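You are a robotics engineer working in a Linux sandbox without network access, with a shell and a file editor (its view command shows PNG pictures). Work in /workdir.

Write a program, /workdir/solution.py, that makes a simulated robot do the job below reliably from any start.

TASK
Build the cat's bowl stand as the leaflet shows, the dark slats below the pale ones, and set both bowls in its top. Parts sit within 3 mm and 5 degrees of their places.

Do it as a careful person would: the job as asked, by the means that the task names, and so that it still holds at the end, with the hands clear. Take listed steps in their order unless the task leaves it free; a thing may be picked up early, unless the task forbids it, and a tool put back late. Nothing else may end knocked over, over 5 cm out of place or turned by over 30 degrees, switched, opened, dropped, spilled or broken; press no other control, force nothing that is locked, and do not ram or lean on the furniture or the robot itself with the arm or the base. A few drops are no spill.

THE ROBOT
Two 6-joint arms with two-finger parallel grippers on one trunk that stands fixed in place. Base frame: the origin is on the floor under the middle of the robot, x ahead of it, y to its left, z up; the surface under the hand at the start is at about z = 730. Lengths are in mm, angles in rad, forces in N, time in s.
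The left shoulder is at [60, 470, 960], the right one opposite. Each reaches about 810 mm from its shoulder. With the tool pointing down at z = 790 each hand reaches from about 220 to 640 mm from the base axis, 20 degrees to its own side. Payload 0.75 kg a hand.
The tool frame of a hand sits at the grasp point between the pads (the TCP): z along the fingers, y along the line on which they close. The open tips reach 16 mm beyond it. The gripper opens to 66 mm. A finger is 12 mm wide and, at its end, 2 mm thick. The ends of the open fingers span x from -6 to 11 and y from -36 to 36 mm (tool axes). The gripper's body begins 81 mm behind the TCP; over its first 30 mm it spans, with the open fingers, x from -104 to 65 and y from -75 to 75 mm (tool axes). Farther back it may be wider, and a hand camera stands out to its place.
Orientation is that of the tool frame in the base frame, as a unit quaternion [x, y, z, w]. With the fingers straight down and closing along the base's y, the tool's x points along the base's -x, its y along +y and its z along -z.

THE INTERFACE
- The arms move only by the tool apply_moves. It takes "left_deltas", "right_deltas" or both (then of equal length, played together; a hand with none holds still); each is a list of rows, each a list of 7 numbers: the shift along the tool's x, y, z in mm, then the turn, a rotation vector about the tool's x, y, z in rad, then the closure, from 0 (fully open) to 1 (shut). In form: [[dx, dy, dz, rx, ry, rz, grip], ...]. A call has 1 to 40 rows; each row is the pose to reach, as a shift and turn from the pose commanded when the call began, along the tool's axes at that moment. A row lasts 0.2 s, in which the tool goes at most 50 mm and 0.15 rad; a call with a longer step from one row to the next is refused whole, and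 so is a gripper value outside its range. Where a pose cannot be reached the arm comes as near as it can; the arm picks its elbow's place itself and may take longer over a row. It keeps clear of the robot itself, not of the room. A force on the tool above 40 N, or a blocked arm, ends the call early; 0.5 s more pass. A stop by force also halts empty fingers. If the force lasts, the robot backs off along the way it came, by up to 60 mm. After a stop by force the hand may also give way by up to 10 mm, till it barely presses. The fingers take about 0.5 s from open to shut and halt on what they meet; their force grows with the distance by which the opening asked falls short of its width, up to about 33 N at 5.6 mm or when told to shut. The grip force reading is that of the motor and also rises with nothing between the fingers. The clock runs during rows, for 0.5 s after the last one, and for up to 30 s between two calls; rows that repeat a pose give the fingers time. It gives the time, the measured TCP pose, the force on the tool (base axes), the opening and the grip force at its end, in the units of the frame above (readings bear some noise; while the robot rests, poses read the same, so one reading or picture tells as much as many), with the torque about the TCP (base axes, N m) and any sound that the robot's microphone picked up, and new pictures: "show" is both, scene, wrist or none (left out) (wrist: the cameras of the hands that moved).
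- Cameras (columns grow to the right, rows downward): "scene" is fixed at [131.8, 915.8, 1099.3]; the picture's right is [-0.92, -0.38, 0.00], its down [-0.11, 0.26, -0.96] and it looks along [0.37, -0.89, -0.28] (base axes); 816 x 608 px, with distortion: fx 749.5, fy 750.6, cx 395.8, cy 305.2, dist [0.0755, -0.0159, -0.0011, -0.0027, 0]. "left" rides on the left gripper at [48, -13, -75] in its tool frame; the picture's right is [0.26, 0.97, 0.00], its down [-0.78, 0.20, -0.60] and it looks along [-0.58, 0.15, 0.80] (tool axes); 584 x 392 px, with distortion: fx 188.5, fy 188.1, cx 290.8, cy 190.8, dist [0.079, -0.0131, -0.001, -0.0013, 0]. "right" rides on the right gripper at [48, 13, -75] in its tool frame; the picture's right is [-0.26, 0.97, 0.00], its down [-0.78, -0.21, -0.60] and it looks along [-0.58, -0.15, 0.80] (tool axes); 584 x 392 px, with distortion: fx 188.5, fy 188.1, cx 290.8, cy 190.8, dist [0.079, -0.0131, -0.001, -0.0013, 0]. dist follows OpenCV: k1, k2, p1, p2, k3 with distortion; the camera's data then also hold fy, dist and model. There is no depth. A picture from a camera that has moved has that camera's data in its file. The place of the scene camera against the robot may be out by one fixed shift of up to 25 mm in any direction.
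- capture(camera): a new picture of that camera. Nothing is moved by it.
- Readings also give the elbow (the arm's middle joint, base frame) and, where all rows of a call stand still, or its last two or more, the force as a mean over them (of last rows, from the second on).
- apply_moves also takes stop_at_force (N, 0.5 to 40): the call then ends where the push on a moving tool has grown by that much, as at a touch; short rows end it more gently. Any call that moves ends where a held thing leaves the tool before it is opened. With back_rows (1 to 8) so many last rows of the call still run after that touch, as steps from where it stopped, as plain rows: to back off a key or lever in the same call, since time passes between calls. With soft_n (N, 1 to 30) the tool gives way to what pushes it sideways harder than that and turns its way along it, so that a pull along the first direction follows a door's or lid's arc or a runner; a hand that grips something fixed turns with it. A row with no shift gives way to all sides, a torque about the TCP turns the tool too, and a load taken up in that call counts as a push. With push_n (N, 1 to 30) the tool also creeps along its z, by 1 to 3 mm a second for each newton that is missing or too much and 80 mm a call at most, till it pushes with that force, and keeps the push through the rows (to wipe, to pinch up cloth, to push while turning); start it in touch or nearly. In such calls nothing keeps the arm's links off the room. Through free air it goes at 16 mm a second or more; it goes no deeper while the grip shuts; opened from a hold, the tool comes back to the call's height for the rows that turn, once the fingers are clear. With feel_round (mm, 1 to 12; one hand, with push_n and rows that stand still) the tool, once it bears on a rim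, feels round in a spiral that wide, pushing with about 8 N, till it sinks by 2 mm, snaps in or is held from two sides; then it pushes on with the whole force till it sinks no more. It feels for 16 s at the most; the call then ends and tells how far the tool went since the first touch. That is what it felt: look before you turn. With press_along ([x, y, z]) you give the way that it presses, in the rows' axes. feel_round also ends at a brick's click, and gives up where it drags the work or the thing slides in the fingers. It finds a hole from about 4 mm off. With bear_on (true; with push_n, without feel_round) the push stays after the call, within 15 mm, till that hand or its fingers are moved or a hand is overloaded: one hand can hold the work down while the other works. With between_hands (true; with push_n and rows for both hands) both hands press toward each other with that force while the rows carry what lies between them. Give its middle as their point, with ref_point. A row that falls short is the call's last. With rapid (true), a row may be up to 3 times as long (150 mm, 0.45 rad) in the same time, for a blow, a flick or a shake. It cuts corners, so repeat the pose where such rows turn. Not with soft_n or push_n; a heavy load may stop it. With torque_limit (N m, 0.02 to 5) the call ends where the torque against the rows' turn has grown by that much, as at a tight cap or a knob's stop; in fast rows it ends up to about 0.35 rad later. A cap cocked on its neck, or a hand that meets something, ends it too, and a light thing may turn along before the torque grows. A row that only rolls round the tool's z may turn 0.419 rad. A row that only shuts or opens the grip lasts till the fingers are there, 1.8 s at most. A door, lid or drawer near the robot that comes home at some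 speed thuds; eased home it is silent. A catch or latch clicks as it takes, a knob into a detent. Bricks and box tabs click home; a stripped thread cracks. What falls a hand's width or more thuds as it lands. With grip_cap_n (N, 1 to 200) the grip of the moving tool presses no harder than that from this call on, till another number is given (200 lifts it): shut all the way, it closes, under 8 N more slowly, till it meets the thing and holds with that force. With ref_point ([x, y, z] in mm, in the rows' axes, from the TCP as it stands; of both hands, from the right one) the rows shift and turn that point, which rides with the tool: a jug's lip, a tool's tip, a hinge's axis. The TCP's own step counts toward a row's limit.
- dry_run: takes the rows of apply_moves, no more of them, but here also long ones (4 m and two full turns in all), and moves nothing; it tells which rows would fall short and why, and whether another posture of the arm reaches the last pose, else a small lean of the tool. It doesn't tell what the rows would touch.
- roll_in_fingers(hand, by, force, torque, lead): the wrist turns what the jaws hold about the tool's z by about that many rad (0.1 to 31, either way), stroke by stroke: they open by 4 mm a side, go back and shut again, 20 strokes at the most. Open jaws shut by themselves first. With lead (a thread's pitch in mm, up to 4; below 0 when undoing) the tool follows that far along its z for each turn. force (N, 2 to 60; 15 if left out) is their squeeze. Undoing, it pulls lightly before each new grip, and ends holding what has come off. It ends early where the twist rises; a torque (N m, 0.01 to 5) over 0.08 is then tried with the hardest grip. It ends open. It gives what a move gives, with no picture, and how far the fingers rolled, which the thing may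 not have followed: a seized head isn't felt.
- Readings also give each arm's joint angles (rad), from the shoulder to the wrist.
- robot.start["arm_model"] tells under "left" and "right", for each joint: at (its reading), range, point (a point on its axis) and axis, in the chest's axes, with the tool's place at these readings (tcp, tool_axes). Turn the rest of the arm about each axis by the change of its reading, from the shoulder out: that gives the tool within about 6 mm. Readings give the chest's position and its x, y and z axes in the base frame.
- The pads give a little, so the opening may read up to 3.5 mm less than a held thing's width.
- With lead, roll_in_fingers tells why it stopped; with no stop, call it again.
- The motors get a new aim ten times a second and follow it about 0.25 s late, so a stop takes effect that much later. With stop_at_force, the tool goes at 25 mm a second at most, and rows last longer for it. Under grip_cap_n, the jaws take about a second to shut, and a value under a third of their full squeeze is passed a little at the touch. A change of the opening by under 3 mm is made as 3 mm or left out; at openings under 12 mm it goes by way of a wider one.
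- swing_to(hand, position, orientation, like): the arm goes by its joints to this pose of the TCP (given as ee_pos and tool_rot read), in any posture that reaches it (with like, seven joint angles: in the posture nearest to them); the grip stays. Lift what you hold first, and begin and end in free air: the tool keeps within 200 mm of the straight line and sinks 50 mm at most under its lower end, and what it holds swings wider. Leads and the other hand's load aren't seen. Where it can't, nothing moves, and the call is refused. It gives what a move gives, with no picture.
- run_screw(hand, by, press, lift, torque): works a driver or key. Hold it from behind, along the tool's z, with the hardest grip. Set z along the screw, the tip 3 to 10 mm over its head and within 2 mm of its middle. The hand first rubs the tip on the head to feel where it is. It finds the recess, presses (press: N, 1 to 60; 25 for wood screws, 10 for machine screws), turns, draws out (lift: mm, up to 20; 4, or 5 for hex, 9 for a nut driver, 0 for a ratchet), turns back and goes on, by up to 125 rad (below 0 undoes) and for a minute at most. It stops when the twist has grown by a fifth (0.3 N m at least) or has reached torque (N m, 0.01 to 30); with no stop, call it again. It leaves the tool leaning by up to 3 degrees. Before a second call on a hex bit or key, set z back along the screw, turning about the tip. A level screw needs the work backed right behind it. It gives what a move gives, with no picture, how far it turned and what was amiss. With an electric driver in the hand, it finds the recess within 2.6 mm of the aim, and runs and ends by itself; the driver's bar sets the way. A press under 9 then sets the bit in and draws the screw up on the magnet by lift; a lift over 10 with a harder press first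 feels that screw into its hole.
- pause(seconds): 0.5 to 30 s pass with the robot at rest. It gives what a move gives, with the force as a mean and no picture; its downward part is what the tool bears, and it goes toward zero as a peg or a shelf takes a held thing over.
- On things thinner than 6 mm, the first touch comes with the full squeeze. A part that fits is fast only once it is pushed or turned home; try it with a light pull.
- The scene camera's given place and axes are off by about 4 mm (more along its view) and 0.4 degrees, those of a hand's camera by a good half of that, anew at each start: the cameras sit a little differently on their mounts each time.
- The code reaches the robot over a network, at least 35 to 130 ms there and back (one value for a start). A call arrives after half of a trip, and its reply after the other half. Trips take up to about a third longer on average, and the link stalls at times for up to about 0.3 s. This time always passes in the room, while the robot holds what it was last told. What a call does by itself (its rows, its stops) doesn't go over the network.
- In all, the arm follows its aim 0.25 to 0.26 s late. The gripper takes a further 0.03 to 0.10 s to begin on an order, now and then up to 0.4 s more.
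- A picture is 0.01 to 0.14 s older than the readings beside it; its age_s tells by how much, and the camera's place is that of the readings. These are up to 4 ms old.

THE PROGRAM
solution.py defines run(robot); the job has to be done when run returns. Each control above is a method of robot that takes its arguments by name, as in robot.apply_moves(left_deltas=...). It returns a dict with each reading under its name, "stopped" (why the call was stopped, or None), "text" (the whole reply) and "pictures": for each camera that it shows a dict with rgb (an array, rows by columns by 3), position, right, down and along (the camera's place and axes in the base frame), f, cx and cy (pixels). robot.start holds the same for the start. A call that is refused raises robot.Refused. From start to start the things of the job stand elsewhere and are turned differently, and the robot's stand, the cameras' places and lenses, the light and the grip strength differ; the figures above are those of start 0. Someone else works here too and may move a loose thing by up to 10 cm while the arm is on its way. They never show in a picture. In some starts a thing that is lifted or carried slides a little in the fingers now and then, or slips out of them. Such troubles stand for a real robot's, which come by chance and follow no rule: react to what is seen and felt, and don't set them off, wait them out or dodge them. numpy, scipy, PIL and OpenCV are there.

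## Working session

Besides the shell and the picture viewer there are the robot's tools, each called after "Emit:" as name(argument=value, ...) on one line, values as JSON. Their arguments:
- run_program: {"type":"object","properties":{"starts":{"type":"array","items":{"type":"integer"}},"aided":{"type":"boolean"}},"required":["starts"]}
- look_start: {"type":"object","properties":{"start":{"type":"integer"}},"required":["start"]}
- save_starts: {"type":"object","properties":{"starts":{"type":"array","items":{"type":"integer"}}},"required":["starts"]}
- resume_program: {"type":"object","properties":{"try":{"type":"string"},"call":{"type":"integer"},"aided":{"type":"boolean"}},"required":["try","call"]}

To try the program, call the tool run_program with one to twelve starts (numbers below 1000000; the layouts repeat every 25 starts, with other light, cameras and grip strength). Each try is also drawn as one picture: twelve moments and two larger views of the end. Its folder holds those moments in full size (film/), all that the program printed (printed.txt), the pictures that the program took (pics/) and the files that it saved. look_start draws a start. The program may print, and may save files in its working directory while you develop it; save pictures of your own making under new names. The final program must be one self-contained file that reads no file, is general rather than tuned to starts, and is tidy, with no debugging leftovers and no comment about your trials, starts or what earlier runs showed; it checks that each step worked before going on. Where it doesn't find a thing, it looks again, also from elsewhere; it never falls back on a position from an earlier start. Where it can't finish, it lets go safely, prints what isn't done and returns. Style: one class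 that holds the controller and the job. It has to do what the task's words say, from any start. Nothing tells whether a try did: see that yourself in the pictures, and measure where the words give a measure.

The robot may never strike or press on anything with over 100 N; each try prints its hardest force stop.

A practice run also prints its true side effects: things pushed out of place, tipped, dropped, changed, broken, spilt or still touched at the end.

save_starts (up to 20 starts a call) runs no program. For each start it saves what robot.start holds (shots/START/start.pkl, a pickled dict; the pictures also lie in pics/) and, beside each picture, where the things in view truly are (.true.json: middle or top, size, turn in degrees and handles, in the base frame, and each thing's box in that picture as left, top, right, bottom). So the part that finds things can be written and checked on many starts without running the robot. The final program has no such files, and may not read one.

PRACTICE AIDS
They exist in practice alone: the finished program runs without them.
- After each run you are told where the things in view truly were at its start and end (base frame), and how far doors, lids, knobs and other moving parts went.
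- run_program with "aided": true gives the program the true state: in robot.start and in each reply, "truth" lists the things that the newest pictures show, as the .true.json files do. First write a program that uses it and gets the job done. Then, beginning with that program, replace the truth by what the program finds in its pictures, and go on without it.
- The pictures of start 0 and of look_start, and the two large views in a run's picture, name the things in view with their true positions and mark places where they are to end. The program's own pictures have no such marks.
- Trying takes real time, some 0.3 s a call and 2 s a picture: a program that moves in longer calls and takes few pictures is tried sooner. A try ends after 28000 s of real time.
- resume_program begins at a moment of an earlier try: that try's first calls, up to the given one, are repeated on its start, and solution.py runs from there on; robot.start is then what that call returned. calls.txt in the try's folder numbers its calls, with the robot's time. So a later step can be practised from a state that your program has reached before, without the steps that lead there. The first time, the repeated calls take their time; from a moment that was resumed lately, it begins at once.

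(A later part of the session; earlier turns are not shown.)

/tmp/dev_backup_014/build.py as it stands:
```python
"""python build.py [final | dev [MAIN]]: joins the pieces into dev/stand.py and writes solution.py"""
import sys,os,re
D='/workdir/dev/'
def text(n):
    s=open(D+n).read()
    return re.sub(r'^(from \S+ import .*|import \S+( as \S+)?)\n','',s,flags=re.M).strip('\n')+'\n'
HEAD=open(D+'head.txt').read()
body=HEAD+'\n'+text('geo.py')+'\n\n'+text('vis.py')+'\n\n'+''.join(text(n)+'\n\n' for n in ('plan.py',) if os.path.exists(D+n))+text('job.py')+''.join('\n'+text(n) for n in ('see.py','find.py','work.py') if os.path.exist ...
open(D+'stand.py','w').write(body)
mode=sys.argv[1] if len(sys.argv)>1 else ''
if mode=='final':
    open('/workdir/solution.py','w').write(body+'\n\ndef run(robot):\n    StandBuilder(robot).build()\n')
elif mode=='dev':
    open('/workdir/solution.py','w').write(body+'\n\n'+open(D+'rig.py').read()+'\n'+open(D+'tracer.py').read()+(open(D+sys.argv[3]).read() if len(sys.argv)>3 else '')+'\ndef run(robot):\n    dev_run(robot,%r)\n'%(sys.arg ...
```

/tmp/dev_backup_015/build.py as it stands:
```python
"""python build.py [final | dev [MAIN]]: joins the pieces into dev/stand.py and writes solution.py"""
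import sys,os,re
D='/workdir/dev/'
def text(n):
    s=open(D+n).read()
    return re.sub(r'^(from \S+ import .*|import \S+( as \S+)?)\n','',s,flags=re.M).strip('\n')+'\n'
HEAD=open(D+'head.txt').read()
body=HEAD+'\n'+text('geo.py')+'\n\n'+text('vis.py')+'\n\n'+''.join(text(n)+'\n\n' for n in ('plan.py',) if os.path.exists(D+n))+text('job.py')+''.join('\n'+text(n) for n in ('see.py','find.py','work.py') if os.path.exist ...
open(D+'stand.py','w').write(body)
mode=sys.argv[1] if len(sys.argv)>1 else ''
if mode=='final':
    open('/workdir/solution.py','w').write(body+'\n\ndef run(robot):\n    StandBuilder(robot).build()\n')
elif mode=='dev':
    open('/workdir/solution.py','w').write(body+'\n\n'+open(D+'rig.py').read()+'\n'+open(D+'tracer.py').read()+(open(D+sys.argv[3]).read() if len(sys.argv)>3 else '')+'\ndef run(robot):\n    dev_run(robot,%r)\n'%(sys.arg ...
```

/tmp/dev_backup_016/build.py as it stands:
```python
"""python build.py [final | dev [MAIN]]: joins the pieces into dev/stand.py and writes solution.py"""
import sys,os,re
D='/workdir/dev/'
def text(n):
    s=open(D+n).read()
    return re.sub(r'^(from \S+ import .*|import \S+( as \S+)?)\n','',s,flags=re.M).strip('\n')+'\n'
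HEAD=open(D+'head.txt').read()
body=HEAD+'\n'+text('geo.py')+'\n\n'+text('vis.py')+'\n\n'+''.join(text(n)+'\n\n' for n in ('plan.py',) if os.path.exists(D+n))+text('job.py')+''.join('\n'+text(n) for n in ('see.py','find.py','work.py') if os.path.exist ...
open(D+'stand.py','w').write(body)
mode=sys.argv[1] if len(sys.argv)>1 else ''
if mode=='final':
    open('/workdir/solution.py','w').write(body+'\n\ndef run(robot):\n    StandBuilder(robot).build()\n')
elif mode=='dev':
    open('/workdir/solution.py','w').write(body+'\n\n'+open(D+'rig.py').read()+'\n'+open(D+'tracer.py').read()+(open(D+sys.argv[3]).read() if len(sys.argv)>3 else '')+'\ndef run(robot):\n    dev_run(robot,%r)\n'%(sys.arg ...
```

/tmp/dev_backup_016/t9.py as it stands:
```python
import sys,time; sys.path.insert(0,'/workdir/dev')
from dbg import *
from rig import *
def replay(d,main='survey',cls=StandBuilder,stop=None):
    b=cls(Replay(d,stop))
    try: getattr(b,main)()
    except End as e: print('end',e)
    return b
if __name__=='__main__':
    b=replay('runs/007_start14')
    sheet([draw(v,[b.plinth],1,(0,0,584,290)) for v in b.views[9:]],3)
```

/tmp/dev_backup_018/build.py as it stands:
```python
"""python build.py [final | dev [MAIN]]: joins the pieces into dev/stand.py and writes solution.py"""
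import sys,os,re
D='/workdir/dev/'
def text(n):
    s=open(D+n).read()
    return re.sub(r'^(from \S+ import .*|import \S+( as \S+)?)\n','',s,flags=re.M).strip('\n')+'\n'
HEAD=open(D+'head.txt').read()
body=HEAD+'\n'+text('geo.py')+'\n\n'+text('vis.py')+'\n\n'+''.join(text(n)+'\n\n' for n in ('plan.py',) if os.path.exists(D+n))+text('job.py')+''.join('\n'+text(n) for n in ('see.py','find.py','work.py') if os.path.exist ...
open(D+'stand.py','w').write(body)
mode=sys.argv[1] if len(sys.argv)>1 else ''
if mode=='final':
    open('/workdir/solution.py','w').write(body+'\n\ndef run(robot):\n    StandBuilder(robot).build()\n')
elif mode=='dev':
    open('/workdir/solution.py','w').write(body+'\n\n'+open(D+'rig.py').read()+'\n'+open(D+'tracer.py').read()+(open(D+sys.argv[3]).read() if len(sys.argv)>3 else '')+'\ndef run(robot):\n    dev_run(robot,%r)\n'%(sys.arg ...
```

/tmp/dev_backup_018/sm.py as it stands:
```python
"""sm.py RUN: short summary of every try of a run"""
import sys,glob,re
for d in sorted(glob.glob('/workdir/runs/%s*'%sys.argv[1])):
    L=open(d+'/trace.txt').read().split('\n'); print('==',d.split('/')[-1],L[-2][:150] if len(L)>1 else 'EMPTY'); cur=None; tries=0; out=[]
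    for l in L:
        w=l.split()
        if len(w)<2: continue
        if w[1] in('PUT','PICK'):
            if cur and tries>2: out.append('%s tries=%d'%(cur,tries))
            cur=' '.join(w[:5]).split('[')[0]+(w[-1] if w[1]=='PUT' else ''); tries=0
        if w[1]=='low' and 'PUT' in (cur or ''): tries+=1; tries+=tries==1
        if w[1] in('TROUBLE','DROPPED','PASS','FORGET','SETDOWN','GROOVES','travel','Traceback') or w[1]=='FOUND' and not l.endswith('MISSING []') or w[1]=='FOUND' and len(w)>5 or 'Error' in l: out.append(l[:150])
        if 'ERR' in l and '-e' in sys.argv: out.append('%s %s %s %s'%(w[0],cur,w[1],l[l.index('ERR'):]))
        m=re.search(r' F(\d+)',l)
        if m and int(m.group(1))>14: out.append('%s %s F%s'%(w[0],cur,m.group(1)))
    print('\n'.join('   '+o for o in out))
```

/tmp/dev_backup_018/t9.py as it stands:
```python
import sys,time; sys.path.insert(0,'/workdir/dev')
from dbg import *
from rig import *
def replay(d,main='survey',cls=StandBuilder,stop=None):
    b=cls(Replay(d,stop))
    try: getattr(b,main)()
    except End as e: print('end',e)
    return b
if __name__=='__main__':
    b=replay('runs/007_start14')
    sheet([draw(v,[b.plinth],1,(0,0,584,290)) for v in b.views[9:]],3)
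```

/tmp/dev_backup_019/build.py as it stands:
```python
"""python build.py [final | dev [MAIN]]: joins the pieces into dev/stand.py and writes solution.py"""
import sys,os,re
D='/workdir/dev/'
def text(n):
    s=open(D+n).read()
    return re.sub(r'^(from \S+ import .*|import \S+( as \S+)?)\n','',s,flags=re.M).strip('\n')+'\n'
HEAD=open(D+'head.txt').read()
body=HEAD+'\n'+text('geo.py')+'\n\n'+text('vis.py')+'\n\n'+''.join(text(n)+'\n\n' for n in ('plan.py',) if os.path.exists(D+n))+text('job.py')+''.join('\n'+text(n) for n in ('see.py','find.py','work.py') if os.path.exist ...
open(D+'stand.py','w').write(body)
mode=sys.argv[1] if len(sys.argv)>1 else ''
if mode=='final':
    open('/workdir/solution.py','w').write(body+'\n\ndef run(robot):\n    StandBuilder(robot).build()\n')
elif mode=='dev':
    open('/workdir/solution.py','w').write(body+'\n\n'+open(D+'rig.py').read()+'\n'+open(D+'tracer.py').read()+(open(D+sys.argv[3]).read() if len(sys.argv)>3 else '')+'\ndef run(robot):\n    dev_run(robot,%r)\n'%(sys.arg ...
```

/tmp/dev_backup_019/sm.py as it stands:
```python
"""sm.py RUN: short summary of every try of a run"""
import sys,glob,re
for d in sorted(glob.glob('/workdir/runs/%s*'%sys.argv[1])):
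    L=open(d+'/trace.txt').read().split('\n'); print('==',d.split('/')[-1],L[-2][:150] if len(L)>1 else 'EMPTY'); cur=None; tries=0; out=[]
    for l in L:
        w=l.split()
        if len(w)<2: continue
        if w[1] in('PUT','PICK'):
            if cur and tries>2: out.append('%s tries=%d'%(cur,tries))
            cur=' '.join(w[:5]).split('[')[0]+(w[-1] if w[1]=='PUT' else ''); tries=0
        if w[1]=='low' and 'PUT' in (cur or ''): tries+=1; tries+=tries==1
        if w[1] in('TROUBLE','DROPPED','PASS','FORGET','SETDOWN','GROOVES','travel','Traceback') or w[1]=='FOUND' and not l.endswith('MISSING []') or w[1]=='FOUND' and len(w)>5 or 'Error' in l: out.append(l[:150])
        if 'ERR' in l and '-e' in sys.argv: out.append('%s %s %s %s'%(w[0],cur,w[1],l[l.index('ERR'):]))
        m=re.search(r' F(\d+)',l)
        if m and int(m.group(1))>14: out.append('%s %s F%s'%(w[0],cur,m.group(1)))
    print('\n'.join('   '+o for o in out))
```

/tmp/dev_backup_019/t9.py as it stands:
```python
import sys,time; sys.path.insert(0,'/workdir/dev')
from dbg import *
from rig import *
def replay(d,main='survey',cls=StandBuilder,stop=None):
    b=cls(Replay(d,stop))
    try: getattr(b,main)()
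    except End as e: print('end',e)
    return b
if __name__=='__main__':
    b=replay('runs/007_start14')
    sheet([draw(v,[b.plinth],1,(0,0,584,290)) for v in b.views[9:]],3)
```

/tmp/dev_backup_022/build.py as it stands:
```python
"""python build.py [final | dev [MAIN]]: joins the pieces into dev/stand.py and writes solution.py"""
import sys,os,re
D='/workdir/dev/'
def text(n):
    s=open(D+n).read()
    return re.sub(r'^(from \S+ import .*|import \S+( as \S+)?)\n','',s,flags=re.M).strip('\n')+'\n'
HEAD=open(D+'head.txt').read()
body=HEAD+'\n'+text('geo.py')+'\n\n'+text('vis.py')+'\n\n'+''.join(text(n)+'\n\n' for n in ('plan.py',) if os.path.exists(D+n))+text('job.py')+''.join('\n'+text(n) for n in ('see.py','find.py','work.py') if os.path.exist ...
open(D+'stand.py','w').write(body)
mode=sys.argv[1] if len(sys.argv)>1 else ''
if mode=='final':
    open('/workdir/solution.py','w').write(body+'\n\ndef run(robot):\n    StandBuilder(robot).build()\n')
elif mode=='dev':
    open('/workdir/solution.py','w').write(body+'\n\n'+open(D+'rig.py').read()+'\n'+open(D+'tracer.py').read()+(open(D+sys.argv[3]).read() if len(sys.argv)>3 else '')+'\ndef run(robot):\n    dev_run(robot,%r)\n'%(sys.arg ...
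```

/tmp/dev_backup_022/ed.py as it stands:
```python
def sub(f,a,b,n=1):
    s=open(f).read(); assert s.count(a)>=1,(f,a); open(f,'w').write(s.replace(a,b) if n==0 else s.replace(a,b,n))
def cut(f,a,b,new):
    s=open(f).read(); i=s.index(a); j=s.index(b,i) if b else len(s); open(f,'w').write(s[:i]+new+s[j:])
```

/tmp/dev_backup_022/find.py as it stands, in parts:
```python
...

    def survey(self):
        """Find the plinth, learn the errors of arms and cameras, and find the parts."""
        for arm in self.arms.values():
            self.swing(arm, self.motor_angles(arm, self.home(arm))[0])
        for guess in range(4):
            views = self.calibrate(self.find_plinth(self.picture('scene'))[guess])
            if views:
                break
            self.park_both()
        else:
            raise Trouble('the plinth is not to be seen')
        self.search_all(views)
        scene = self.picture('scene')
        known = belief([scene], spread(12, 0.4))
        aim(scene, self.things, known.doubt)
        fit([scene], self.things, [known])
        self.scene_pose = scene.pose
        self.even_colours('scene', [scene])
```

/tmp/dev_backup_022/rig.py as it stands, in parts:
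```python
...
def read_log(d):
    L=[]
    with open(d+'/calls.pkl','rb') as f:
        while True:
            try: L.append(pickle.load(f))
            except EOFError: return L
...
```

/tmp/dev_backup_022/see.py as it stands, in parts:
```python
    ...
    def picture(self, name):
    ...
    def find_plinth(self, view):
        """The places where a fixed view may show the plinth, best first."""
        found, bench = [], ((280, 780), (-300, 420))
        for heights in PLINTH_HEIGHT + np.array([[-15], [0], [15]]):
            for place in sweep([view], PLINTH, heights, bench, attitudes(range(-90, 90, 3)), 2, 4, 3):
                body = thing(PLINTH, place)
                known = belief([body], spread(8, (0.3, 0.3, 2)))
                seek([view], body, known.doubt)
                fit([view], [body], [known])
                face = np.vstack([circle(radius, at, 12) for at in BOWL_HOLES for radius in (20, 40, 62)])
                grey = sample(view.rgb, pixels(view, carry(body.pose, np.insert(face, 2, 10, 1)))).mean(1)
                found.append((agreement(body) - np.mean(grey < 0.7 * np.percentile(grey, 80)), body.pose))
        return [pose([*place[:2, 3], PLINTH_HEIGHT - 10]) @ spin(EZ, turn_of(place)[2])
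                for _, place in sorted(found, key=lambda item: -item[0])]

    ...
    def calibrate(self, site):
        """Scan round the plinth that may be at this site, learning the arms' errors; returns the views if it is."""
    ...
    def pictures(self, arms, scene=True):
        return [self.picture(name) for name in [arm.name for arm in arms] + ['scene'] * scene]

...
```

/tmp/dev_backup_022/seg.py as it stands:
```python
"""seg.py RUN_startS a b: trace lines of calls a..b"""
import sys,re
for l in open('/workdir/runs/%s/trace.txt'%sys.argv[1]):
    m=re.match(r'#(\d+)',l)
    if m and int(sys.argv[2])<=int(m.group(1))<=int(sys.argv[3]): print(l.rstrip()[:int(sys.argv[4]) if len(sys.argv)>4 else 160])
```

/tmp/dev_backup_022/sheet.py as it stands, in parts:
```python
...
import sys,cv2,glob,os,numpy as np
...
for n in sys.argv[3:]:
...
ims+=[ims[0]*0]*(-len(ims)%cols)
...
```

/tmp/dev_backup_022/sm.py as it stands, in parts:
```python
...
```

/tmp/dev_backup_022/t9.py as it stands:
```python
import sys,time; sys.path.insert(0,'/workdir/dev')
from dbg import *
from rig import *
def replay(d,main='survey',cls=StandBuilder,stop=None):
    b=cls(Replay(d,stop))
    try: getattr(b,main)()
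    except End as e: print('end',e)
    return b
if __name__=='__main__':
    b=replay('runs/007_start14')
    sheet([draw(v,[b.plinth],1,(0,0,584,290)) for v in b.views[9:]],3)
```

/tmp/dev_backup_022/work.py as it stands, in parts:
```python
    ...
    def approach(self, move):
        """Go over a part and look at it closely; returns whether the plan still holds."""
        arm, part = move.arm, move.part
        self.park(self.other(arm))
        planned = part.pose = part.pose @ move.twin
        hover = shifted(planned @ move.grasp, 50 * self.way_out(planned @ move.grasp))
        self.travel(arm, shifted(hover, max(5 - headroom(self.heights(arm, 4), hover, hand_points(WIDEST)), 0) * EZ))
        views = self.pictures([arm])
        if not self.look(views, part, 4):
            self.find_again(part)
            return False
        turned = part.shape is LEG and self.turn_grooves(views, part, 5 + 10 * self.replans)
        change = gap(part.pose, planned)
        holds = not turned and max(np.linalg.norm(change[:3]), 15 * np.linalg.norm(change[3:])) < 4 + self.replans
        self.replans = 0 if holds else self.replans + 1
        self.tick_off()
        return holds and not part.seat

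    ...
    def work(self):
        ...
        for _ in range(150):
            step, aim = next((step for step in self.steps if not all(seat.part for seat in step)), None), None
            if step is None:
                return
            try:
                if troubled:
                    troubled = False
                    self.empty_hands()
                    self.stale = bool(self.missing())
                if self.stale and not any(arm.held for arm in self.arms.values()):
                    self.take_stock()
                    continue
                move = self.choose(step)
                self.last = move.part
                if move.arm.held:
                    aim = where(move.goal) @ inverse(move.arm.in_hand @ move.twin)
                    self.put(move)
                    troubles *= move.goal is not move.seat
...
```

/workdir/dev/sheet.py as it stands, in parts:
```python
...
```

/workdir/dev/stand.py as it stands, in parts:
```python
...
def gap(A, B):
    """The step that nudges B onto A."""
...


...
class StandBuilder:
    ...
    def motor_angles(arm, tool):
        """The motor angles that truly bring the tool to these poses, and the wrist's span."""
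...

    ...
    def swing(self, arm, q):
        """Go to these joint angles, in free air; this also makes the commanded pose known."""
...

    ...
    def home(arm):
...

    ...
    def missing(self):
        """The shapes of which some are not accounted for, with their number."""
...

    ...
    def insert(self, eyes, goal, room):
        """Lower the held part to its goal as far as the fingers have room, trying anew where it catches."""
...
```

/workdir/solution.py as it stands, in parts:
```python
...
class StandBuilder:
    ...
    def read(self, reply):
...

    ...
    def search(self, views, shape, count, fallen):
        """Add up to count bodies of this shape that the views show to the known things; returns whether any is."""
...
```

View /workdir/v/a.png

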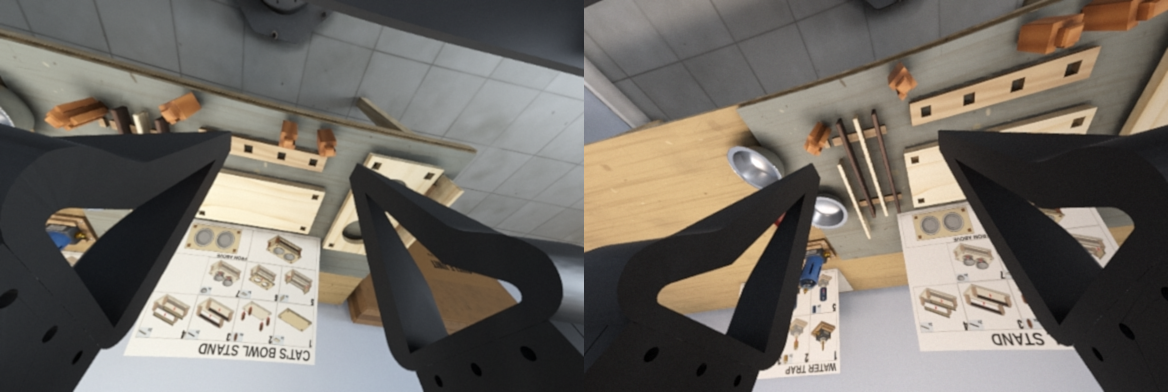

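```bash
cd /workdir/dev && export OMP_NUM_THREADS=1 OPENBLAS_NUM_THREADS=1 && cat > /tmp/e7.py <<'EOF'
import sys; sys.path.insert(0,'/workdir/dev')
from ed import *
sub('find.py','''    def survey(self):
        """Find the plinth, learn the errors of arms and cameras, and find the parts."""
        for arm in self.arms.values():
            self.swing(arm, self.motor_angles(arm, self.home(arm))[0])
        for guess in range(4):
            views = self.calibrate(self.find_plinth(self.picture('scene'))[guess])
            if views:
''','''    def first_views(self):
        """What each camera shows at first. The dark arms hide some of the scene, so they are moved and taken out."""
        *hands, scene = self.pictures(self.arms.values())
        for arm in self.arms.values():
            self.swing(arm, self.motor_angles(arm, self.home(arm))[0])
        scene.rgb, scene.robot = np.maximum(scene.rgb, self.picture('scene').rgb), []
        return [scene, *hands]

    def survey(self):
        """Find the plinth, learn the errors of arms and cameras, and find the parts."""
        for rank, view in product(range(2), self.first_views()):
            views = self.calibrate(self.find_plinth(view)[rank])
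            if views:
''')
sub('see.py','"""The places where a fixed view may show the plinth, best first."""','"""The places where a single view may show the plinth, best first."""')
EOF
python /tmp/e7.py && python build.py && python seg.py 022_start108 300 380 | cut -c1-220
```

```text
#301   watch lrs 0.82 n=[  6 112   0] [-0.0 0.0 -0.4|0.1 -0.1 -0.0] goal [0.4 0.6 26.6|-0.3 -0.5 -0.0]
#302   down [-0.6 0.5 -0.7|-0.2 0.2 0.1] F1 h 1.7..2.5
#309   look lrs 0.91 n=[80 65  6] [-0.1 0.5 -0.4|-0.0 0.0 -0.1] goal [-0.1 0.5 -0.4|-0.0 0.0 -0.1]
#309 PICK pale slat [ 530. -229.  757.] right [  -0. -100.    1.] h0/l14 cost 2.8 open 21 for near pale slat
#313 FORGET bowl [ 455. -312.  781.] 0.23
#313   look rs 0.90 n=[89 21] [0.3 -0.3 0.0|-0.4 -0.2 -0.2] ERR[ 2.8 -0.6 -1.2]
#315   low [0.5 2.7 1.8|-0.0 -0.1 0.5] F4
#316 TROUBLE the right hand was stopped: stopped in row 7 (right hand): the force on the tool passed its limit at 40 N (the readings are from after the stop); t
#363 FOUND bowl[415, -287, 781]:0.91 MISSING []
#363 PICK pale slat [ 531. -229.  757.] right [ -0. -30.   1.] h0/l35 cost 3.8 open 21 for near pale slat
#366   look rs 0.88 n=[89 19] [0.3 -0.2 -0.2|-0.3 -0.3 -0.0] ERR[ 2.7 -0.  -1.5]
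#368   low [1.2 0.6 0.7|-0.0 -0.1 -0.1] F1
#369   down [2.9 2.4 2.9|0.4 -0.6 -0.2] F2
#370   shut 6.9
#372   watch r 0.66 n=[83] [0.0 -0.1 0.1|0.2 -0.4 0.6]
#372 PUT near pale slat [510.  74. 813.] h90/l35
#373 travel right [511.  45. 883.] MISS [-3.8 -1.5 -13.4|-0.9 1.1 -0.0]
#377   watch rls 0.81 n=[ 83 114  44] [-0.7 -0.0 0.2|-0.4 -0.0 -0.1] goal [-4.3 -1.5 42.1|-0.9 1.3 0.5]
#378   low [-0.8 -1.2 -4.8|-0.5 0.3 -0.4] F1 h 32.7..35.2
#380   watch rl 0.76 n=[ 82 101] [0.2 0.1 0.4|-0.1 0.2 -0.0] goal [-0.9 -1.6 33.4|-0.8 0.3 -0.3]
```

```bash
cd /workdir/dev && export OMP_NUM_THREADS=1 OPENBLAS_NUM_THREADS=1 && python - <<'EOF'
from t9 import *
L=read_log('/workdir/runs/022_start108')
for n in (315,316,317,371,373,374,378):
    nm,k,r=L[n]; h='left' if 'left_deltas' in k else 'right'
    print(n,nm,list(k)[:1],len(k.get(h+'_deltas',[])),r.get(h+'_ee_pos'),r.get(h+'_wrist_force'),r.get(h+'_joint angles'),r.get('time'))
print(L[373][2]['text'][:300])
EOF
grep -h MISS ../runs/0{16,17,18,19,21,22}_start*/trace.txt | grep travel | cut -c1-100; python sheet.py 022_start108 3 312 313 365 366 375 377
```

```text
315 apply_moves ['right_deltas'] 6 [416.4, -228.3, 798.3] [0.8, 1.6, 4.2] [0.684, 0.431, 0.0, 1.955, -0.367, 0.562, 0.922] 510.5
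316 apply_moves ['right_deltas'] 7 [422.5, -221.0, 796.2] [-1.1, -1.6, 7.2] [0.689, 0.442, 0.0, 1.957, -0.408, 0.506, 0.96] 512.8
317 apply_moves ['right_deltas'] 10 [423.0, -223.9, 907.6] [0.4, 0.9, -2.7] [0.688, 0.213, 0.0, 1.862, -0.278, 0.815, 0.801] 515.4
371 apply_moves ['right_deltas'] 5 [484.8, -222.2, 813.6] [0.6, 0.7, -2.6] [0.67, 0.48, 0.0, 1.939, -1.127, 0.396, 1.609] 622.2
373 apply_moves ['right_deltas'] 35 [493.0, 37.0, 865.8] [3.8, 4.1, 0.4] [0.745, 1.035, 0.0, 0.634, 0.461, 1.098, -0.974] 630.4
374 apply_moves ['left_deltas'] 17 [431.1, 156.0, 944.2] [-2.4, 2.9, 0.2] [1.0, 0.379, 0.0, 1.662, -0.923, 1.107, 1.782] 634.4
378 apply_moves ['right_deltas'] 4 [495.7, 37.0, 857.4] [3.1, 1.9, 0.8] [0.745, 1.026, 0.0, 0.679, 0.463, 1.042, -0.99] 637.2
time: 630.4
left_ee_pos: [323.5, 395.6, 999.6]
left_tool_rot: [0.005, 1.0, 0.02, -0.012]
left_wrist_force: [0.3, 0.3, -0.4]
left_moment: [0.03, 0.02, 0.03]
left_opening: 66.0
left_grip_force: 0.2
left_joint angles: [0.297, -0.236, 0.0, 2.03, -0.031, 1.382, 0.293]
left_elbow: [47.9, 473.9, 1266.0]
ri
#531 travel right [559. -97. 904.] MISS [0.3 -2.3 -8.5|-0.6 0.7 -0.1]
#739 travel right [ 557. -120.  942.] MISS [2.0 0.3 14.0|0.7 -1.3 -0.0]
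#601 travel right [ 600. -191.  906.] MISS [-1.2 -0.9 -9.5|-0.2 0.7 0.3]
#332 travel right [481. -21. 884.] MISS [-2.9 -1.6 -9.3|-1.0 0.8 0.3]
#382 travel right [509. -31. 884.] MISS [-0.4 -1.7 -10.9|-0.6 0.5 -0.5]
#373 travel right [511.  45. 883.] MISS [-3.8 -1.5 -13.4|-0.9 1.1 -0.0]Traceback (most recent call last):
  File "/workdir/dev/sheet.py", line 5, in <module>
    f=glob.glob(d+n+'_*.png')[0]; im=cv2.imread(f)
      ~~~~~~~~~~~~~~~~~~~~~~~^^^
IndexError: list index out of range
```

```bash
cd /workdir/dev && export OMP_NUM_THREADS=1 OPENBLAS_NUM_THREADS=1 && cat > /tmp/e8.py <<'EOF'
import sys; sys.path.insert(0,'/workdir/dev')
from ed import *
sub('work.py','''        change = gap(part.pose, planned)
        holds = not turned and max(np.linalg.norm(change[:3]), 15 * np.linalg.norm(change[3:])) < 4 + self.replans
        self.replans = 0 if holds else self.replans + 1
''','''        change = gap(part.pose, planned)
        moved = max(np.linalg.norm(change[:3]), 15 * np.linalg.norm(change[3:])) > 4 + self.replans
        holds = not (turned or moved or self.stale and self.replans < 3)
        self.replans = 0 if holds else self.replans + 1
''')
sub('work.py','''"""Go over a part and look at it closely; returns whether the plan still holds."""''','''"""Go over a part and look closely; returns whether the plan holds: neither it nor a neighbour has moved."""''')
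sub('work.py','''                    self.stale = bool(self.missing())
''','''                    self.stale = bool(self.missing()) or troubles > 1
''')
EOF
python /tmp/e8.py && python build.py && grep -h "FORGET" -B1 ../runs/0{15,16,21,22}_start*/trace.txt | grep FORGET | cut -c1-80; python seg.py 022_start109 392 446 | cut -c1-170
```

```text
#528 FORGET bowl [ 458. -328.  782.] 0.22
#761 FORGET bowl [436. 132. 906.] 0.93
#810 FORGET bowl [ 769. -430.  770.] 0.29
#858 FORGET bowl [ 729. -420.  776.] 0.14
#526 FORGET bowl [ 603. -332.  896.] 0.93
#540 FORGET pale slat [ 512. -158.  795.] 0.86
#760 FORGET top [563. 278. 913.] 0.88
#505 FORGET bowl [ 585. -305.  909.] 0.94
#191 FORGET dark slat [ 504. -219.  798.] 0.73
#313 FORGET bowl [ 455. -312.  781.] 0.23
#402 FORGET bowl [ 548. -216.  781.] 0.10
#62 FORGET leg [466.  18. 971.] 0.85
#112 FORGET pale slat [354.  -0. 759.] 0.22
#324 FORGET dark slat [ 508. -115.  797.] 0.84
#393   look rs 0.14 n=[127   1] [-0.1 0.4 -1.6|-1.8 0.5 -0.1] ERR[-64.   -8.   -1.7]
#402   look lrrs 0.10 n=[ 75 161 114   1] [-1.0 1.2 1.3|0.2 0.6 -0.3] ERR[-86.2  -9.7  -0.4]
#402 FORGET bowl [ 548. -216.  781.] 0.10
#402 TROUBLE the bowl is not where it was
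#443 FOUND bowl[634, -208, 781]:0.87 MISSING []
#443 PICK bowl [ 415. -253.  783.] right [-33. -33.  -8.] h-135/l0 cost 2.9 open 22 for right bowl
#446   look rs 0.81 n=[123  27] [0.3 -0.1 -0.6|0.5 0.3 0.0]
```

```bash
cd /workdir/dev; python build.py dev build && python -c "import ast;ast.parse(open('/workdir/solution.py').read())"
```

```text
(no output)
```

Emit:
run_program(starts=[113,116,117,118,119,120,121,122], aided=true)

```text
start 113: the program ran to its end; ended at 902 s after 554 calls; force stops 0; side effects: none; picture: runs/023_start113/film.png
truly, at the start (base frame, mm): grooved leg middle [347.0, 174.0, 789.0], turned 16.0 degrees; grooved leg middle [345.0, -83.0, 789.0], turned -58.0 degrees; grooved leg middle [348.0, 101.0, 789.0], turned 0.0 degrees; grooved leg middle [396.0, -244.0, 789.0], turned 42.0 degrees; dark side slat middle [515.0, -138.0, 758.0], turned 0.0 degrees; dark side slat middle [515.0, -206.0, 758.0], turned 0.0 degrees; pale side slat middle [515.0, -172.0, 758.0], turned 0.0 degrees; pale side slat middle [597.0, -240.0, 758.0], turned 179.0 degrees; end panel middle [435.0, 480.0, 774.0], turned 0.0 degrees; end panel middle [575.0, 480.0, 774.0], turned 0.0 degrees; stand top middle [520.0, 360.0, 768.0], turned 0.0 degrees; cat bowl middle [437.0, -405.0, 760.0], turned 173.0 degrees; cat bowl middle [590.0, -323.0, 763.0], turned -90.0 degrees; stand plinth middle [560.0, 62.0, 753.0], turned -90.0 degrees; bowl stand job board middle [595.0, 62.0, 745.0], turned -90.0 degrees
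truly, at the end (base frame, mm): grooved leg middle [620.0, 203.0, 797.0], turned -179.0 degrees; grooved leg middle [503.0, -78.0, 797.0], turned 1.0 degrees; grooved leg middle [500.0, 202.0, 797.0], turned -89.0 degrees; grooved leg middle [623.0, -77.0, 797.0], turned 91.0 degrees; dark side slat middle [501.0, 62.0, 781.0], turned 91.0 degrees; pale side slat middle [501.0, 62.0, 812.0], turned -89.0 degrees; end panel middle [562.0, -77.0, 797.0], turned -179.0 degrees; stand top middle [561.0, 62.0, 837.0], turned -89.0 degrees; cat bowl middle [563.0, -4.0, 828.0], turned -80.0 degrees; cat bowl middle [560.0, 128.0, 828.0], turned -105.0 degrees; scrap tray middle [612.0, -450.0, 741.0], turned -90.0 degrees; clogged filter middle [695.0, -450.0, 747.0], turned -90.0 degrees
The stand is built and both bowls are in it.

start 116: the program ran to its end; ended at 935 s after 543 calls; force stops 0; side effects: none; picture: runs/023_start116/film.png
truly, at the start (base frame, mm): grooved leg middle [366.0, -14.0, 789.0], turned 13.0 degrees; grooved leg middle [350.0, 164.0, 789.0], turned -135.0 degrees; grooved leg middle [385.0, 234.0, 789.0], turned 49.0 degrees; grooved leg middle [402.0, -94.0, 789.0], turned 111.0 degrees; dark side slat middle [515.0, -138.0, 758.0], turned 0.0 degrees; dark side slat middle [515.0, -206.0, 758.0], turned 0.0 degrees; pale side slat middle [515.0, -172.0, 758.0], turned 0.0 degrees; pale side slat middle [515.0, -240.0, 758.0], turned 0.0 degrees; end panel middle [435.0, 480.0, 774.0], turned 0.0 degrees; end panel middle [575.0, 480.0, 774.0], turned 0.0 degrees; stand top middle [520.0, 360.0, 768.0], turned 0.0 degrees; cat bowl middle [422.0, -371.0, 763.0], turned 144.0 degrees; cat bowl middle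 [590.0, -323.0, 763.0], turned -90.0 degrees; stand plinth middle [560.0, 62.0, 753.0], turned -90.0 degrees; bowl stand job board middle [595.0, 62.0, 745.0], turned -90.0 degrees; scrap tray middle [612.0, -450.0, 741.0], turned -90.0 degrees
truly, at the end (base frame, mm): grooved leg middle [500.0, -78.0, 797.0], turned 0.0 degrees; grooved leg middle [500.0, 202.0, 797.0], turned -90.0 degrees; grooved leg middle [620.0, 202.0, 797.0], turned 180.0 degrees; grooved leg middle [620.0, -78.0, 797.0], turned 90.0 degrees; dark side slat middle [500.0, 62.0, 781.0], turned 90.0 degrees; pale side slat middle [500.0, 62.0, 812.0], turned 90.0 degrees; end panel middle [560.0, -78.0, 797.0], turned -180.0 degrees; end panel middle [560.0, 202.0, 797.0], turned 0.0 degrees; stand top middle [560.0, 62.0, 837.0], turned 90.0 degrees; cat bowl middle [560.0, -2.0, 828.0], turned 68.0 degrees; cat bowl middle [560.0, 127.0, 828.0], turned -91.0 degrees; scrap tray middle [612.0, -450.0, 741.0], turned -90.0 degrees
The stand is built and both bowls are in it.

start 117: the program ran to its end; ended at 967 s after 614 calls; force stops 0; side effects: none; picture: runs/023_start117/film.png
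truly, at the start (base frame, mm): grooved leg middle [348.0, 176.0, 789.0], turned 41.0 degrees; grooved leg middle [472.0, 37.0, 777.0], turned -81.0 degrees; grooved leg middle [351.0, 83.0, 789.0], turned 41.0 degrees; grooved leg middle [465.0, -114.0, 756.0], turned 83.0 degrees; dark side slat middle [515.0, -139.0, 758.0], turned 0.0 degrees; dark side slat middle [515.0, -206.0, 758.0], turned 0.0 degrees; pale side slat middle [515.0, -172.0, 758.0], turned 0.0 degrees; pale side slat middle [515.0, -240.0, 758.0], turned 0.0 degrees; end panel middle [435.0, 480.0, 774.0], turned 0.0 degrees; end panel middle [575.0, 480.0, 774.0], turned 0.0 degrees; stand top middle [520.0, 360.0, 768.0], turned 0.0 degrees; cat bowl middle [430.0, -403.0, 760.0], turned -77.0 degrees; cat bowl middle [590.0, -323.0, 763.0], turned -90.0 degrees
truly, at the end (base frame, mm): grooved leg middle [500.0, 202.0, 797.0], turned -90.0 degrees; grooved leg middle [619.0, -78.0, 797.0], turned 180.0 degrees; grooved leg middle [499.0, -78.0, 797.0], turned 0.0 degrees; grooved leg middle [620.0, 202.0, 797.0], turned -90.0 degrees; dark side slat middle [500.0, 62.0, 781.0], turned 90.0 degrees; pale side slat middle [500.0, 62.0, 812.0], turned 90.0 degrees; end panel middle [559.0, -78.0, 797.0], turned 180.0 degrees; end panel middle [560.0, 201.0, 797.0], turned 0.0 degrees; stand top middle [559.0, 62.0, 837.0], turned 90.0 degrees; cat bowl middle [560.0, -4.0, 828.0], turned 26.0 degrees; cat bowl middle [560.0, 127.0, 828.0], turned -103.0 degrees; scrap tray middle [612.0, -450.0, 741.0], turned -90.0 degrees
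The stand is built and both bowls are in it.

start 118: the program ran to its end; ended at 990 s after 569 calls; force stops 0; side effects: none; picture: runs/023_start118/film.png
truly, at the start (base frame, mm): grooved leg middle [364.0, 1.0, 789.0], turned -115.0 degrees; grooved leg middle [363.0, 158.0, 789.0], turned -149.0 degrees; grooved leg middle [352.0, 65.0, 789.0], turned 30.0 degrees; grooved leg middle [453.0, 19.0, 789.0], turned -89.0 degrees; dark side slat middle [515.0, -138.0, 758.0], turned 0.0 degrees; dark side slat middle [515.0, -206.0, 758.0], turned 0.0 degrees; pale side slat middle [536.0, -240.0, 758.0], turned 0.0 degrees; pale side slat middle [357.0, -270.0, 758.0], turned 87.0 degrees; end panel middle [435.0, 480.0, 774.0], turned 0.0 degrees; end panel middle [575.0, 480.0, 774.0], turned 0.0 degrees; stand top middle [520.0, 360.0, 768.0], turned 0.0 degrees; cat bowl middle [440.0, -323.0, 763.0], turned -90.0 degrees; cat bowl middle [590.0, -323.0, 763.0], turned -90.0 degrees; stand plinth middle [560.0, 62.0, 753.0], turned -90.0 degrees; bowl stand job board middle [595.0, 62.0, 745.0], turned -90.0 degrees
truly, at the end (base frame, mm): grooved leg middle [620.0, -78.0, 797.0], turned 90.0 degrees; grooved leg middle [499.0, 202.0, 797.0], turned -90.0 degrees; grooved leg middle [619.0, 202.0, 797.0], turned -180.0 degrees; grooved leg middle [500.0, -78.0, 797.0], turned 0.0 degrees; dark side slat middle [499.0, 62.0, 781.0], turned 90.0 degrees; pale side slat middle [499.0, 62.0, 812.0], turned 90.0 degrees; end panel middle [560.0, -78.0, 797.0], turned -180.0 degrees; stand top middle [559.0, 61.0, 837.0], turned -90.0 degrees; cat bowl middle [560.0, -2.0, 828.0], turned -89.0 degrees; cat bowl middle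 [560.0, 128.0, 828.0], turned -88.0 degrees; scrap tray middle [612.0, -450.0, 741.0], turned -90.0 degrees
The stand is built and both bowls are in it.

start 119: the program ran to its end; ended at 1169 s after 685 calls; force stops 0; side effects: none; picture: runs/023_start119/film.png
truly, at the start (base frame, mm): grooved leg middle [357.0, 132.0, 789.0], turned -61.0 degrees; grooved leg middle [418.0, 236.0, 789.0], turned 49.0 degrees; grooved leg middle [352.0, 71.0, 789.0], turned 13.0 degrees; grooved leg middle [342.0, -132.0, 756.0], turned 161.0 degrees; dark side slat middle [515.0, -139.0, 758.0], turned 0.0 degrees; dark side slat middle [515.0, -206.0, 758.0], turned 0.0 degrees; pale side slat middle [515.0, -172.0, 758.0], turned 0.0 degrees; pale side slat middle [515.0, -240.0, 758.0], turned 0.0 degrees; end panel middle [435.0, 480.0, 774.0], turned 0.0 degrees; end panel middle [575.0, 480.0, 774.0], turned 0.0 degrees; stand top middle [520.0, 360.0, 768.0], turned 0.0 degrees; cat bowl middle [440.0, -323.0, 763.0], turned -90.0 degrees; cat bowl middle [590.0, -323.0, 763.0], turned -90.0 degrees; stand plinth middle [560.0, 62.0, 753.0], turned -90.0 degrees; bowl stand job board middle [595.0, 62.0, 745.0], turned -90.0 degrees
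truly, at the end (base frame, mm): grooved leg middle [500.0, 202.0, 797.0], turned -91.0 degrees; grooved leg middle [620.0, 202.0, 797.0], turned 180.0 degrees; grooved leg middle [500.0, -78.0, 797.0], turned 0.0 degrees; grooved leg middle [620.0, -78.0, 797.0], turned 180.0 degrees; dark side slat middle [500.0, 62.0, 781.0], turned 90.0 degrees; pale side slat middle [500.0, 63.0, 812.0], turned 90.0 degrees; end panel middle [560.0, 202.0, 797.0], turned 0.0 degrees; stand top middle [560.0, 62.0, 837.0], turned 90.0 degrees; cat bowl middle [561.0, 127.0, 828.0], turned 134.0 degrees; cat bowl middle [562.0, -5.0, 828.0], turned -149.0 degrees; scrap tray middle [612.0, -450.0, 741.0], turned -90.0 degrees; clogged filter middle [695.0, -450.0, 747.0], turned -90.0 degrees
The stand is built and both bowls are in it.

start 120: the program ran to its end; ended at 883 s after 527 calls; force stops 0; side effects: none; picture: runs/023_start120/film.png
truly, at the start (base frame, mm): grooved leg middle [353.0, 63.0, 789.0], turned -130.0 degrees; grooved leg middle [345.0, -38.0, 789.0], turned 127.0 degrees; grooved leg middle [371.0, 237.0, 789.0], turned -106.0 degrees; grooved leg middle [423.0, -102.0, 789.0], turned 60.0 degrees; dark side slat middle [515.0, -138.0, 758.0], turned 0.0 degrees; dark side slat middle [515.0, -206.0, 758.0], turned 0.0 degrees; pale side slat middle [515.0, -172.0, 758.0], turned 0.0 degrees; pale side slat middle [515.0, -240.0, 758.0], turned 0.0 degrees; end panel middle [435.0, 480.0, 774.0], turned 0.0 degrees; end panel middle [575.0, 480.0, 774.0], turned 0.0 degrees; stand top middle [520.0, 360.0, 768.0], turned 0.0 degrees; cat bowl middle [424.0, -344.0, 763.0], turned -17.0 degrees; cat bowl middle [590.0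, -323.0, 763.0], turned -90.0 degrees; stand plinth middle [560.0, 62.0, 753.0], turned -90.0 degrees; bowl stand job board middle [595.0, 62.0, 745.0], turned -90.0 degrees
truly, at the end (base frame, mm): grooved leg middle [618.0, 204.0, 797.0], turned -179.0 degrees; grooved leg middle [622.0, -76.0, 797.0], turned 91.0 degrees; grooved leg middle [498.0, 202.0, 797.0], turned -89.0 degrees; grooved leg middle [502.0, -78.0, 797.0], turned 1.0 degrees; dark side slat middle [500.0, 62.0, 781.0], turned 91.0 degrees; pale side slat middle [500.0, 62.0, 812.0], turned 91.0 degrees; end panel middle [558.0, 203.0, 797.0], turned 1.0 degrees; stand top middle [560.0, 63.0, 837.0], turned -89.0 degrees; cat bowl middle [560.0, 128.0, 828.0], turned 1.0 degrees; cat bowl middle [562.0, -1.0, 828.0], turned -105.0 degrees; scrap tray middle [612.0, -450.0, 741.0], turned -90.0 degrees; clogged filter middle [695.0, -450.0, 747.0], turned -90.0 degrees
The stand is built and both bowls are in it.

start 121: the program ran to its end; ended at 865 s after 544 calls; force stops 0; side effects: none; picture: runs/023_start121/film.png
truly, at the start (base frame, mm): grooved leg middle [357.0, 168.0, 789.0], turned -171.0 degrees; grooved leg middle [399.0, 237.0, 789.0], turned 108.0 degrees; grooved leg middle [347.0, 221.0, 789.0], turned -125.0 degrees; grooved leg middle [353.0, -94.0, 789.0], turned -50.0 degrees; dark side slat middle [515.0, -138.0, 758.0], turned 0.0 degrees; dark side slat middle [515.0, -206.0, 758.0], turned 0.0 degrees; pale side slat middle [515.0, -172.0, 758.0], turned 0.0 degrees; pale side slat middle [515.0, -240.0, 758.0], turned 0.0 degrees; end panel middle [435.0, 480.0, 774.0], turned 0.0 degrees; end panel middle [575.0, 480.0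, 774.0], turned 0.0 degrees; stand top middle [520.0, 360.0, 768.0], turned 0.0 degrees; cat bowl middle [411.0, -405.0, 760.0], turned 21.0 degrees; cat bowl middle [590.0, -323.0, 763.0], turned -90.0 degrees; stand plinth middle [560.0, 62.0, 753.0], turned -90.0 degrees; bowl stand job board middle [595.0, 62.0, 745.0], turned -90.0 degrees; bowl stand leaflet middle [766.0, 62.0, 875.0], turned -90.0 degrees
truly, at the end (base frame, mm): grooved leg middle [621.0, -77.0, 797.0], turned 90.0 degrees; grooved leg middle [499.0, 202.0, 797.0], turned -90.0 degrees; grooved leg middle [619.0, 203.0, 797.0], turned -180.0 degrees; grooved leg middle [501.0, -78.0, 797.0], turned 0.0 degrees; dark side slat middle [500.0, 63.0, 781.0], turned 91.0 degrees; pale side slat middle [500.0, 62.0, 812.0], turned 90.0 degrees; end panel middle [561.0, -77.0, 797.0], turned 0.0 degrees; stand top middle [560.0, 62.0, 837.0], turned 90.0 degrees; cat bowl middle [562.0, -4.0, 828.0], turned 128.0 degrees; cat bowl middle [559.0, 127.0, 828.0], turned -134.0 degrees; scrap tray middle [612.0, -450.0, 741.0], turned -90.0 degrees; clogged filter middle [695.0, -450.0, 747.0], turned -90.0 degrees
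The stand is built and both bowls are in it.

start 122: the program ran to its end; ended at 826 s after 493 calls; force stops 0; side effects: none; picture: runs/023_start122/film.png
truly, at the start (base frame, mm): grooved leg middle [300.0, 37.0, 789.0], turned -95.0 degrees; grooved leg middle [423.0, 123.0, 777.0], turned -82.0 degrees; grooved leg middle [313.0, 91.0, 789.0], turned -165.0 degrees; grooved leg middle [360.0, 54.0, 790.0], turned 0.0 degrees; dark side slat middle [465.0, -38.0, 758.0], turned 0.0 degrees; dark side slat middle [465.0, -106.0, 758.0], turned 0.0 degrees; pale side slat middle [465.0, -72.0, 758.0], turned 0.0 degrees; pale side slat middle [465.0, -140.0, 758.0], turned 0.0 degrees; end panel middle [385.0, 580.0, 774.0], turned 0.0 degrees; end panel middle [525.0, 580.0, 774.0], turned 0.0 degrees; stand top middle [470.0, 460.0, 768.0], turned 0.0 degrees; cat bowl middle [401.0, -302.0, 760.0], turned -85.0 degrees; cat bowl middle [540.0, -223.0, 763.0], turned -90.0 degrees; stand plinth middle [510.0, 162.0, 753.0], turned -90.0 degrees; bowl stand job board middle [545.0, 162.0, 745.0], turned -90.0 degrees; bowl stand leaflet middle [716.0, 162.0, 875.0], turned -90.0 degrees
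truly, at the end (base frame, mm): grooved leg middle [449.0, 23.0, 797.0], turned 0.0 degrees; grooved leg middle [570.0, 303.0, 797.0], turned -180.0 degrees; grooved leg middle [450.0, 303.0, 797.0], turned -90.0 degrees; dark side slat middle [449.0, 163.0, 781.0], turned 90.0 degrees; pale side slat middle [449.0, 163.0, 812.0], turned 90.0 degrees; end panel middle [509.0, 302.0, 797.0], turned 0.0 degrees; end panel middle [510.0, 23.0, 797.0], turned 0.0 degrees; stand top middle [509.0, 163.0, 837.0], turned -90.0 degrees; cat bowl middle [510.0, 98.0, 828.0], turned 81.0 degrees; cat bowl middle [510.0, 230.0, 828.0], turned -105.0 degrees; scrap tray middle [562.0, -350.0, 741.0], turned -90.0 degrees; stand plinth middle [510.0, 163.0, 753.0], turned -90.0 degrees; clogged filter middle [645.0, -350.0, 747.0], turned -90.0 degrees; bowl stand job board middle [545.0, 162.0, 745.0], turned -90.0 degrees; baffle nut middle [740.0, -350.0, 833.0], turned -90.0 degrees; trap bowl middle [740.0, -350.0, 828.0], turned -90.0 degrees
The stand is built and both bowls are in it.
```

```bash
cd /workdir/dev && export OMP_NUM_THREADS=1 OPENBLAS_NUM_THREADS=1; python sm.py 023 | grep -v GROOVES | cut -c1-150; python endtruth.py 023 | cut -c1-90; grep -h " OFF " ../runs/023_start{120,119,116,118}/trace.txt; cat endtruth.py
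```

```text
== 023_start113 real 1086 s cpu 130 undone []
   #62 PUT far right legh0/l45 tries=3
   #466 PUT right bowl h102/l2 tries=4
== 023_start116 real 1066 s cpu 126 undone []
   #455 PUT right bowl h100/l1 tries=4
== 023_start117 real 1184 s cpu 156 undone []
   #332 PUT far pale slath-89/l44 tries=3
   #386 PUT near pale slath90/l19 tries=3
== 023_start118 real 1121 s cpu 138 undone []
   #283 PUT near pale slath90/l19 tries=3
   #450 FORGET bowl [ 610. -311.  783.] 0.16
   #450 TROUBLE the bowl is not where it was
   #495 FOUND bowl[691, -258, 782]:0.91 MISSING []
== 023_start119 real 1271 s cpu 159 undone []
   #195 TROUBLE the right hand was stopped: stopped in row 5 (right hand): the held thing left the tool; the commanded pose is now the measured one
   #196 FORGET dark slat [ 501. -158.  795.] 0.66
   #247 FOUND dark slat[496, -158, 758]:0.85 MISSING []
   #255 TROUBLE the right hand was stopped: stopped in row 5 (right hand): the held thing left the tool; the commanded pose is now the measured one
   #256 FORGET dark slat [ 499. -225.  796.] 0.79
   #303 FOUND dark slat[497, -226, 758]:0.82 MISSING []
   #515 PUT right end panelh0/l25 tries=4
== 023_start120 real 1075 s cpu 131 undone []
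   #451 PUT right bowl h-12/l0 tries=3
== 023_start121 real 1036 s cpu 133 undone []
   #199 PUT far dark slath-89/l40 tries=3
   #390 travel right [542. -65. 904.] MISS [-1.5 0.3 -9.3|-0.5 0.7 0.3]
== 023_start122 real 981 s cpu 121 undone []
   #340 travel left [491.  12. 906.] MISS [-1.7 -1.8 8.3|-0.5 -0.4 -0.2]
023_start113 top[ 0.  0. 84.] bowl[  0.8 -66.   75. ] bowl[ 0.2 66.  75. ] board[34.  -0.6
023_start116 top[ 0.  0. 84.] bowl[  0. -64.  75.] bowl[ 0. 65. 75.] board[35.  0. -8.] le
023_start117 top[ 0.  0. 84.] bowl[  1. -66.  75.] bowl[ 1. 65. 75.] board[36.  0. -8.] le
023_start118 top[-1. -1. 84.] bowl[  0. -64.  75.] bowl[ 0. 66. 75.] board[35.  0. -8.] le
023_start119 top[ 0.  0. 84.] bowl[ 1. 65. 75.] bowl[  2. -67.  75.] board[35.  0. -8.] le
023_start120 top[ 0.  0. 84.] bowl[ 1.1 65.  75. ] bowl[  0.9 -64.   75. ] board[35.  -1.6
023_start121 top[ 0.  0. 84.] bowl[  2. -66.  75.] bowl[-1. 65. 75.] board[35.  0. -8.] le
023_start122 top[-1.  0. 84.] bowl[  0. -65.  75.] bowl[ 0. 67. 75.] board[35. -1. -8.] le
#468   OFF right [-1.  -1.9] truth [-1.19 -1.99] 0.94 h-12/l0
#471   OFF right [-1.2 -2.9] truth [-1.19 -1.99] 0.96 h44/l45
#479   OFF right [0.6 1.5] truth [0.88 1.97] 0.94 h-12/l0
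#526   OFF left [ 0.5 -0.7] truth [ 1.13 -1.01] 0.94 h0/l0
#636   OFF right [ 1.7 -0.3] truth [ 2. -1.] 0.93 h-60/l0
#684   OFF left [ 1.  -0.9] truth [ 1. -1.] 0.93 h0/l0
#473   OFF right [-0.2 -3.2] truth [ 0. -1.] 0.93 h99/l1
#476   OFF right [ 0.6 -2.5] truth [ 0. -1.] 0.96 h59/l44
#484   OFF right [0.2 2.2] truth [0. 3.] 0.94 h100/l1
#487   OFF right [0.5 2.8] truth [0. 3.] 0.92 h0/l34
#495   OFF right [-0.1  1.8] truth [0. 2.] 0.94 h100/l1
#542   OFF left [-0.4 -0.6] truth [ 0. -1.] 0.90 h0/l0
#521   OFF right [0.3 1.6] truth [0. 2.] 0.86 h-11/l0
#568   OFF left [0.4 0.1] truth [0. 0.] 0.91 h-61/l0
"""endtruth.py RUN: last logged truth of each seated thing against the plinth"""
import sys,glob,pickle,numpy as np
from rig import read_log
np.set_printoptions(precision=1,suppress=True,linewidth=200)
for d in sorted(glob.glob('/workdir/runs/%s*'%sys.argv[1])):
    T=[r['truth'] for nm,k,r in read_log(d) if nm=='capture' and not isinstance(r,str) and r.get('truth')]
    T=[t for t in T if any('plinth' in x['name'] for x in t)]
    if not T: continue
    pl=next(x for x in T[-1] if 'plinth' in x['name']); a=np.radians((pl['yaw']+180)%180-90); R=np.array([[np.cos(a),np.sin(a),0],[-np.sin(a),np.cos(a),0],[0,0,1]])
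    print(d.split('/')[-1],' '.join('%s%s'%(x['name'].split()[-1],R@(np.array(x['centre'])-pl['centre'])) for x in T[-1] if 'bowl' in x['name'] or 'top' in x['name']))
```

```bash
cd /workdir/dev && python build.py final && cd .. && awk 'length>120' solution.py | wc -l; wc -l solution.py; python - <<'EOF'
import ast,re,collections
src=open('/workdir/solution.py').read(); t=ast.parse(src)
defs=[n.name for n in ast.walk(t) if isinstance(n,(ast.FunctionDef,ast.ClassDef))]+[x.id for n in t.body if isinstance(n,ast.Assign) for tg in n.targets for x in ast.walk(tg) if isinstance(x,ast.Name)]+[(a.asname or a.name) for n in t.body if isinstance(n,(ast.Import,ast.ImportFrom)) for a in n.names]
c=collections.Counter(re.findall(r'\w+',src))
print('unused',[d for d in defs if c[d]<2])
for f in ast.walk(t):
    if isinstance(f,ast.FunctionDef):
        st={n.id for n in ast.walk(f) if isinstance(n,ast.Name) and isinstance(n.ctx,ast.Store)}|{a.arg for a in f.args.args}
        ld={n.id for n in ast.walk(f) if isinstance(n,ast.Name) and isinstance(n.ctx,ast.Load)}
        u=st-ld-{'_','self'}
        if u: print(f.name,u)
print([l for l in src.split('\n') if re.search(r'truth|trial|debug|open\(|TODO|start \d|run \d',l)])
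EOF
cp solution.py /tmp/final_v2.py
```

```text
0
2164 solution.py
unused ['__init__']
[]
```

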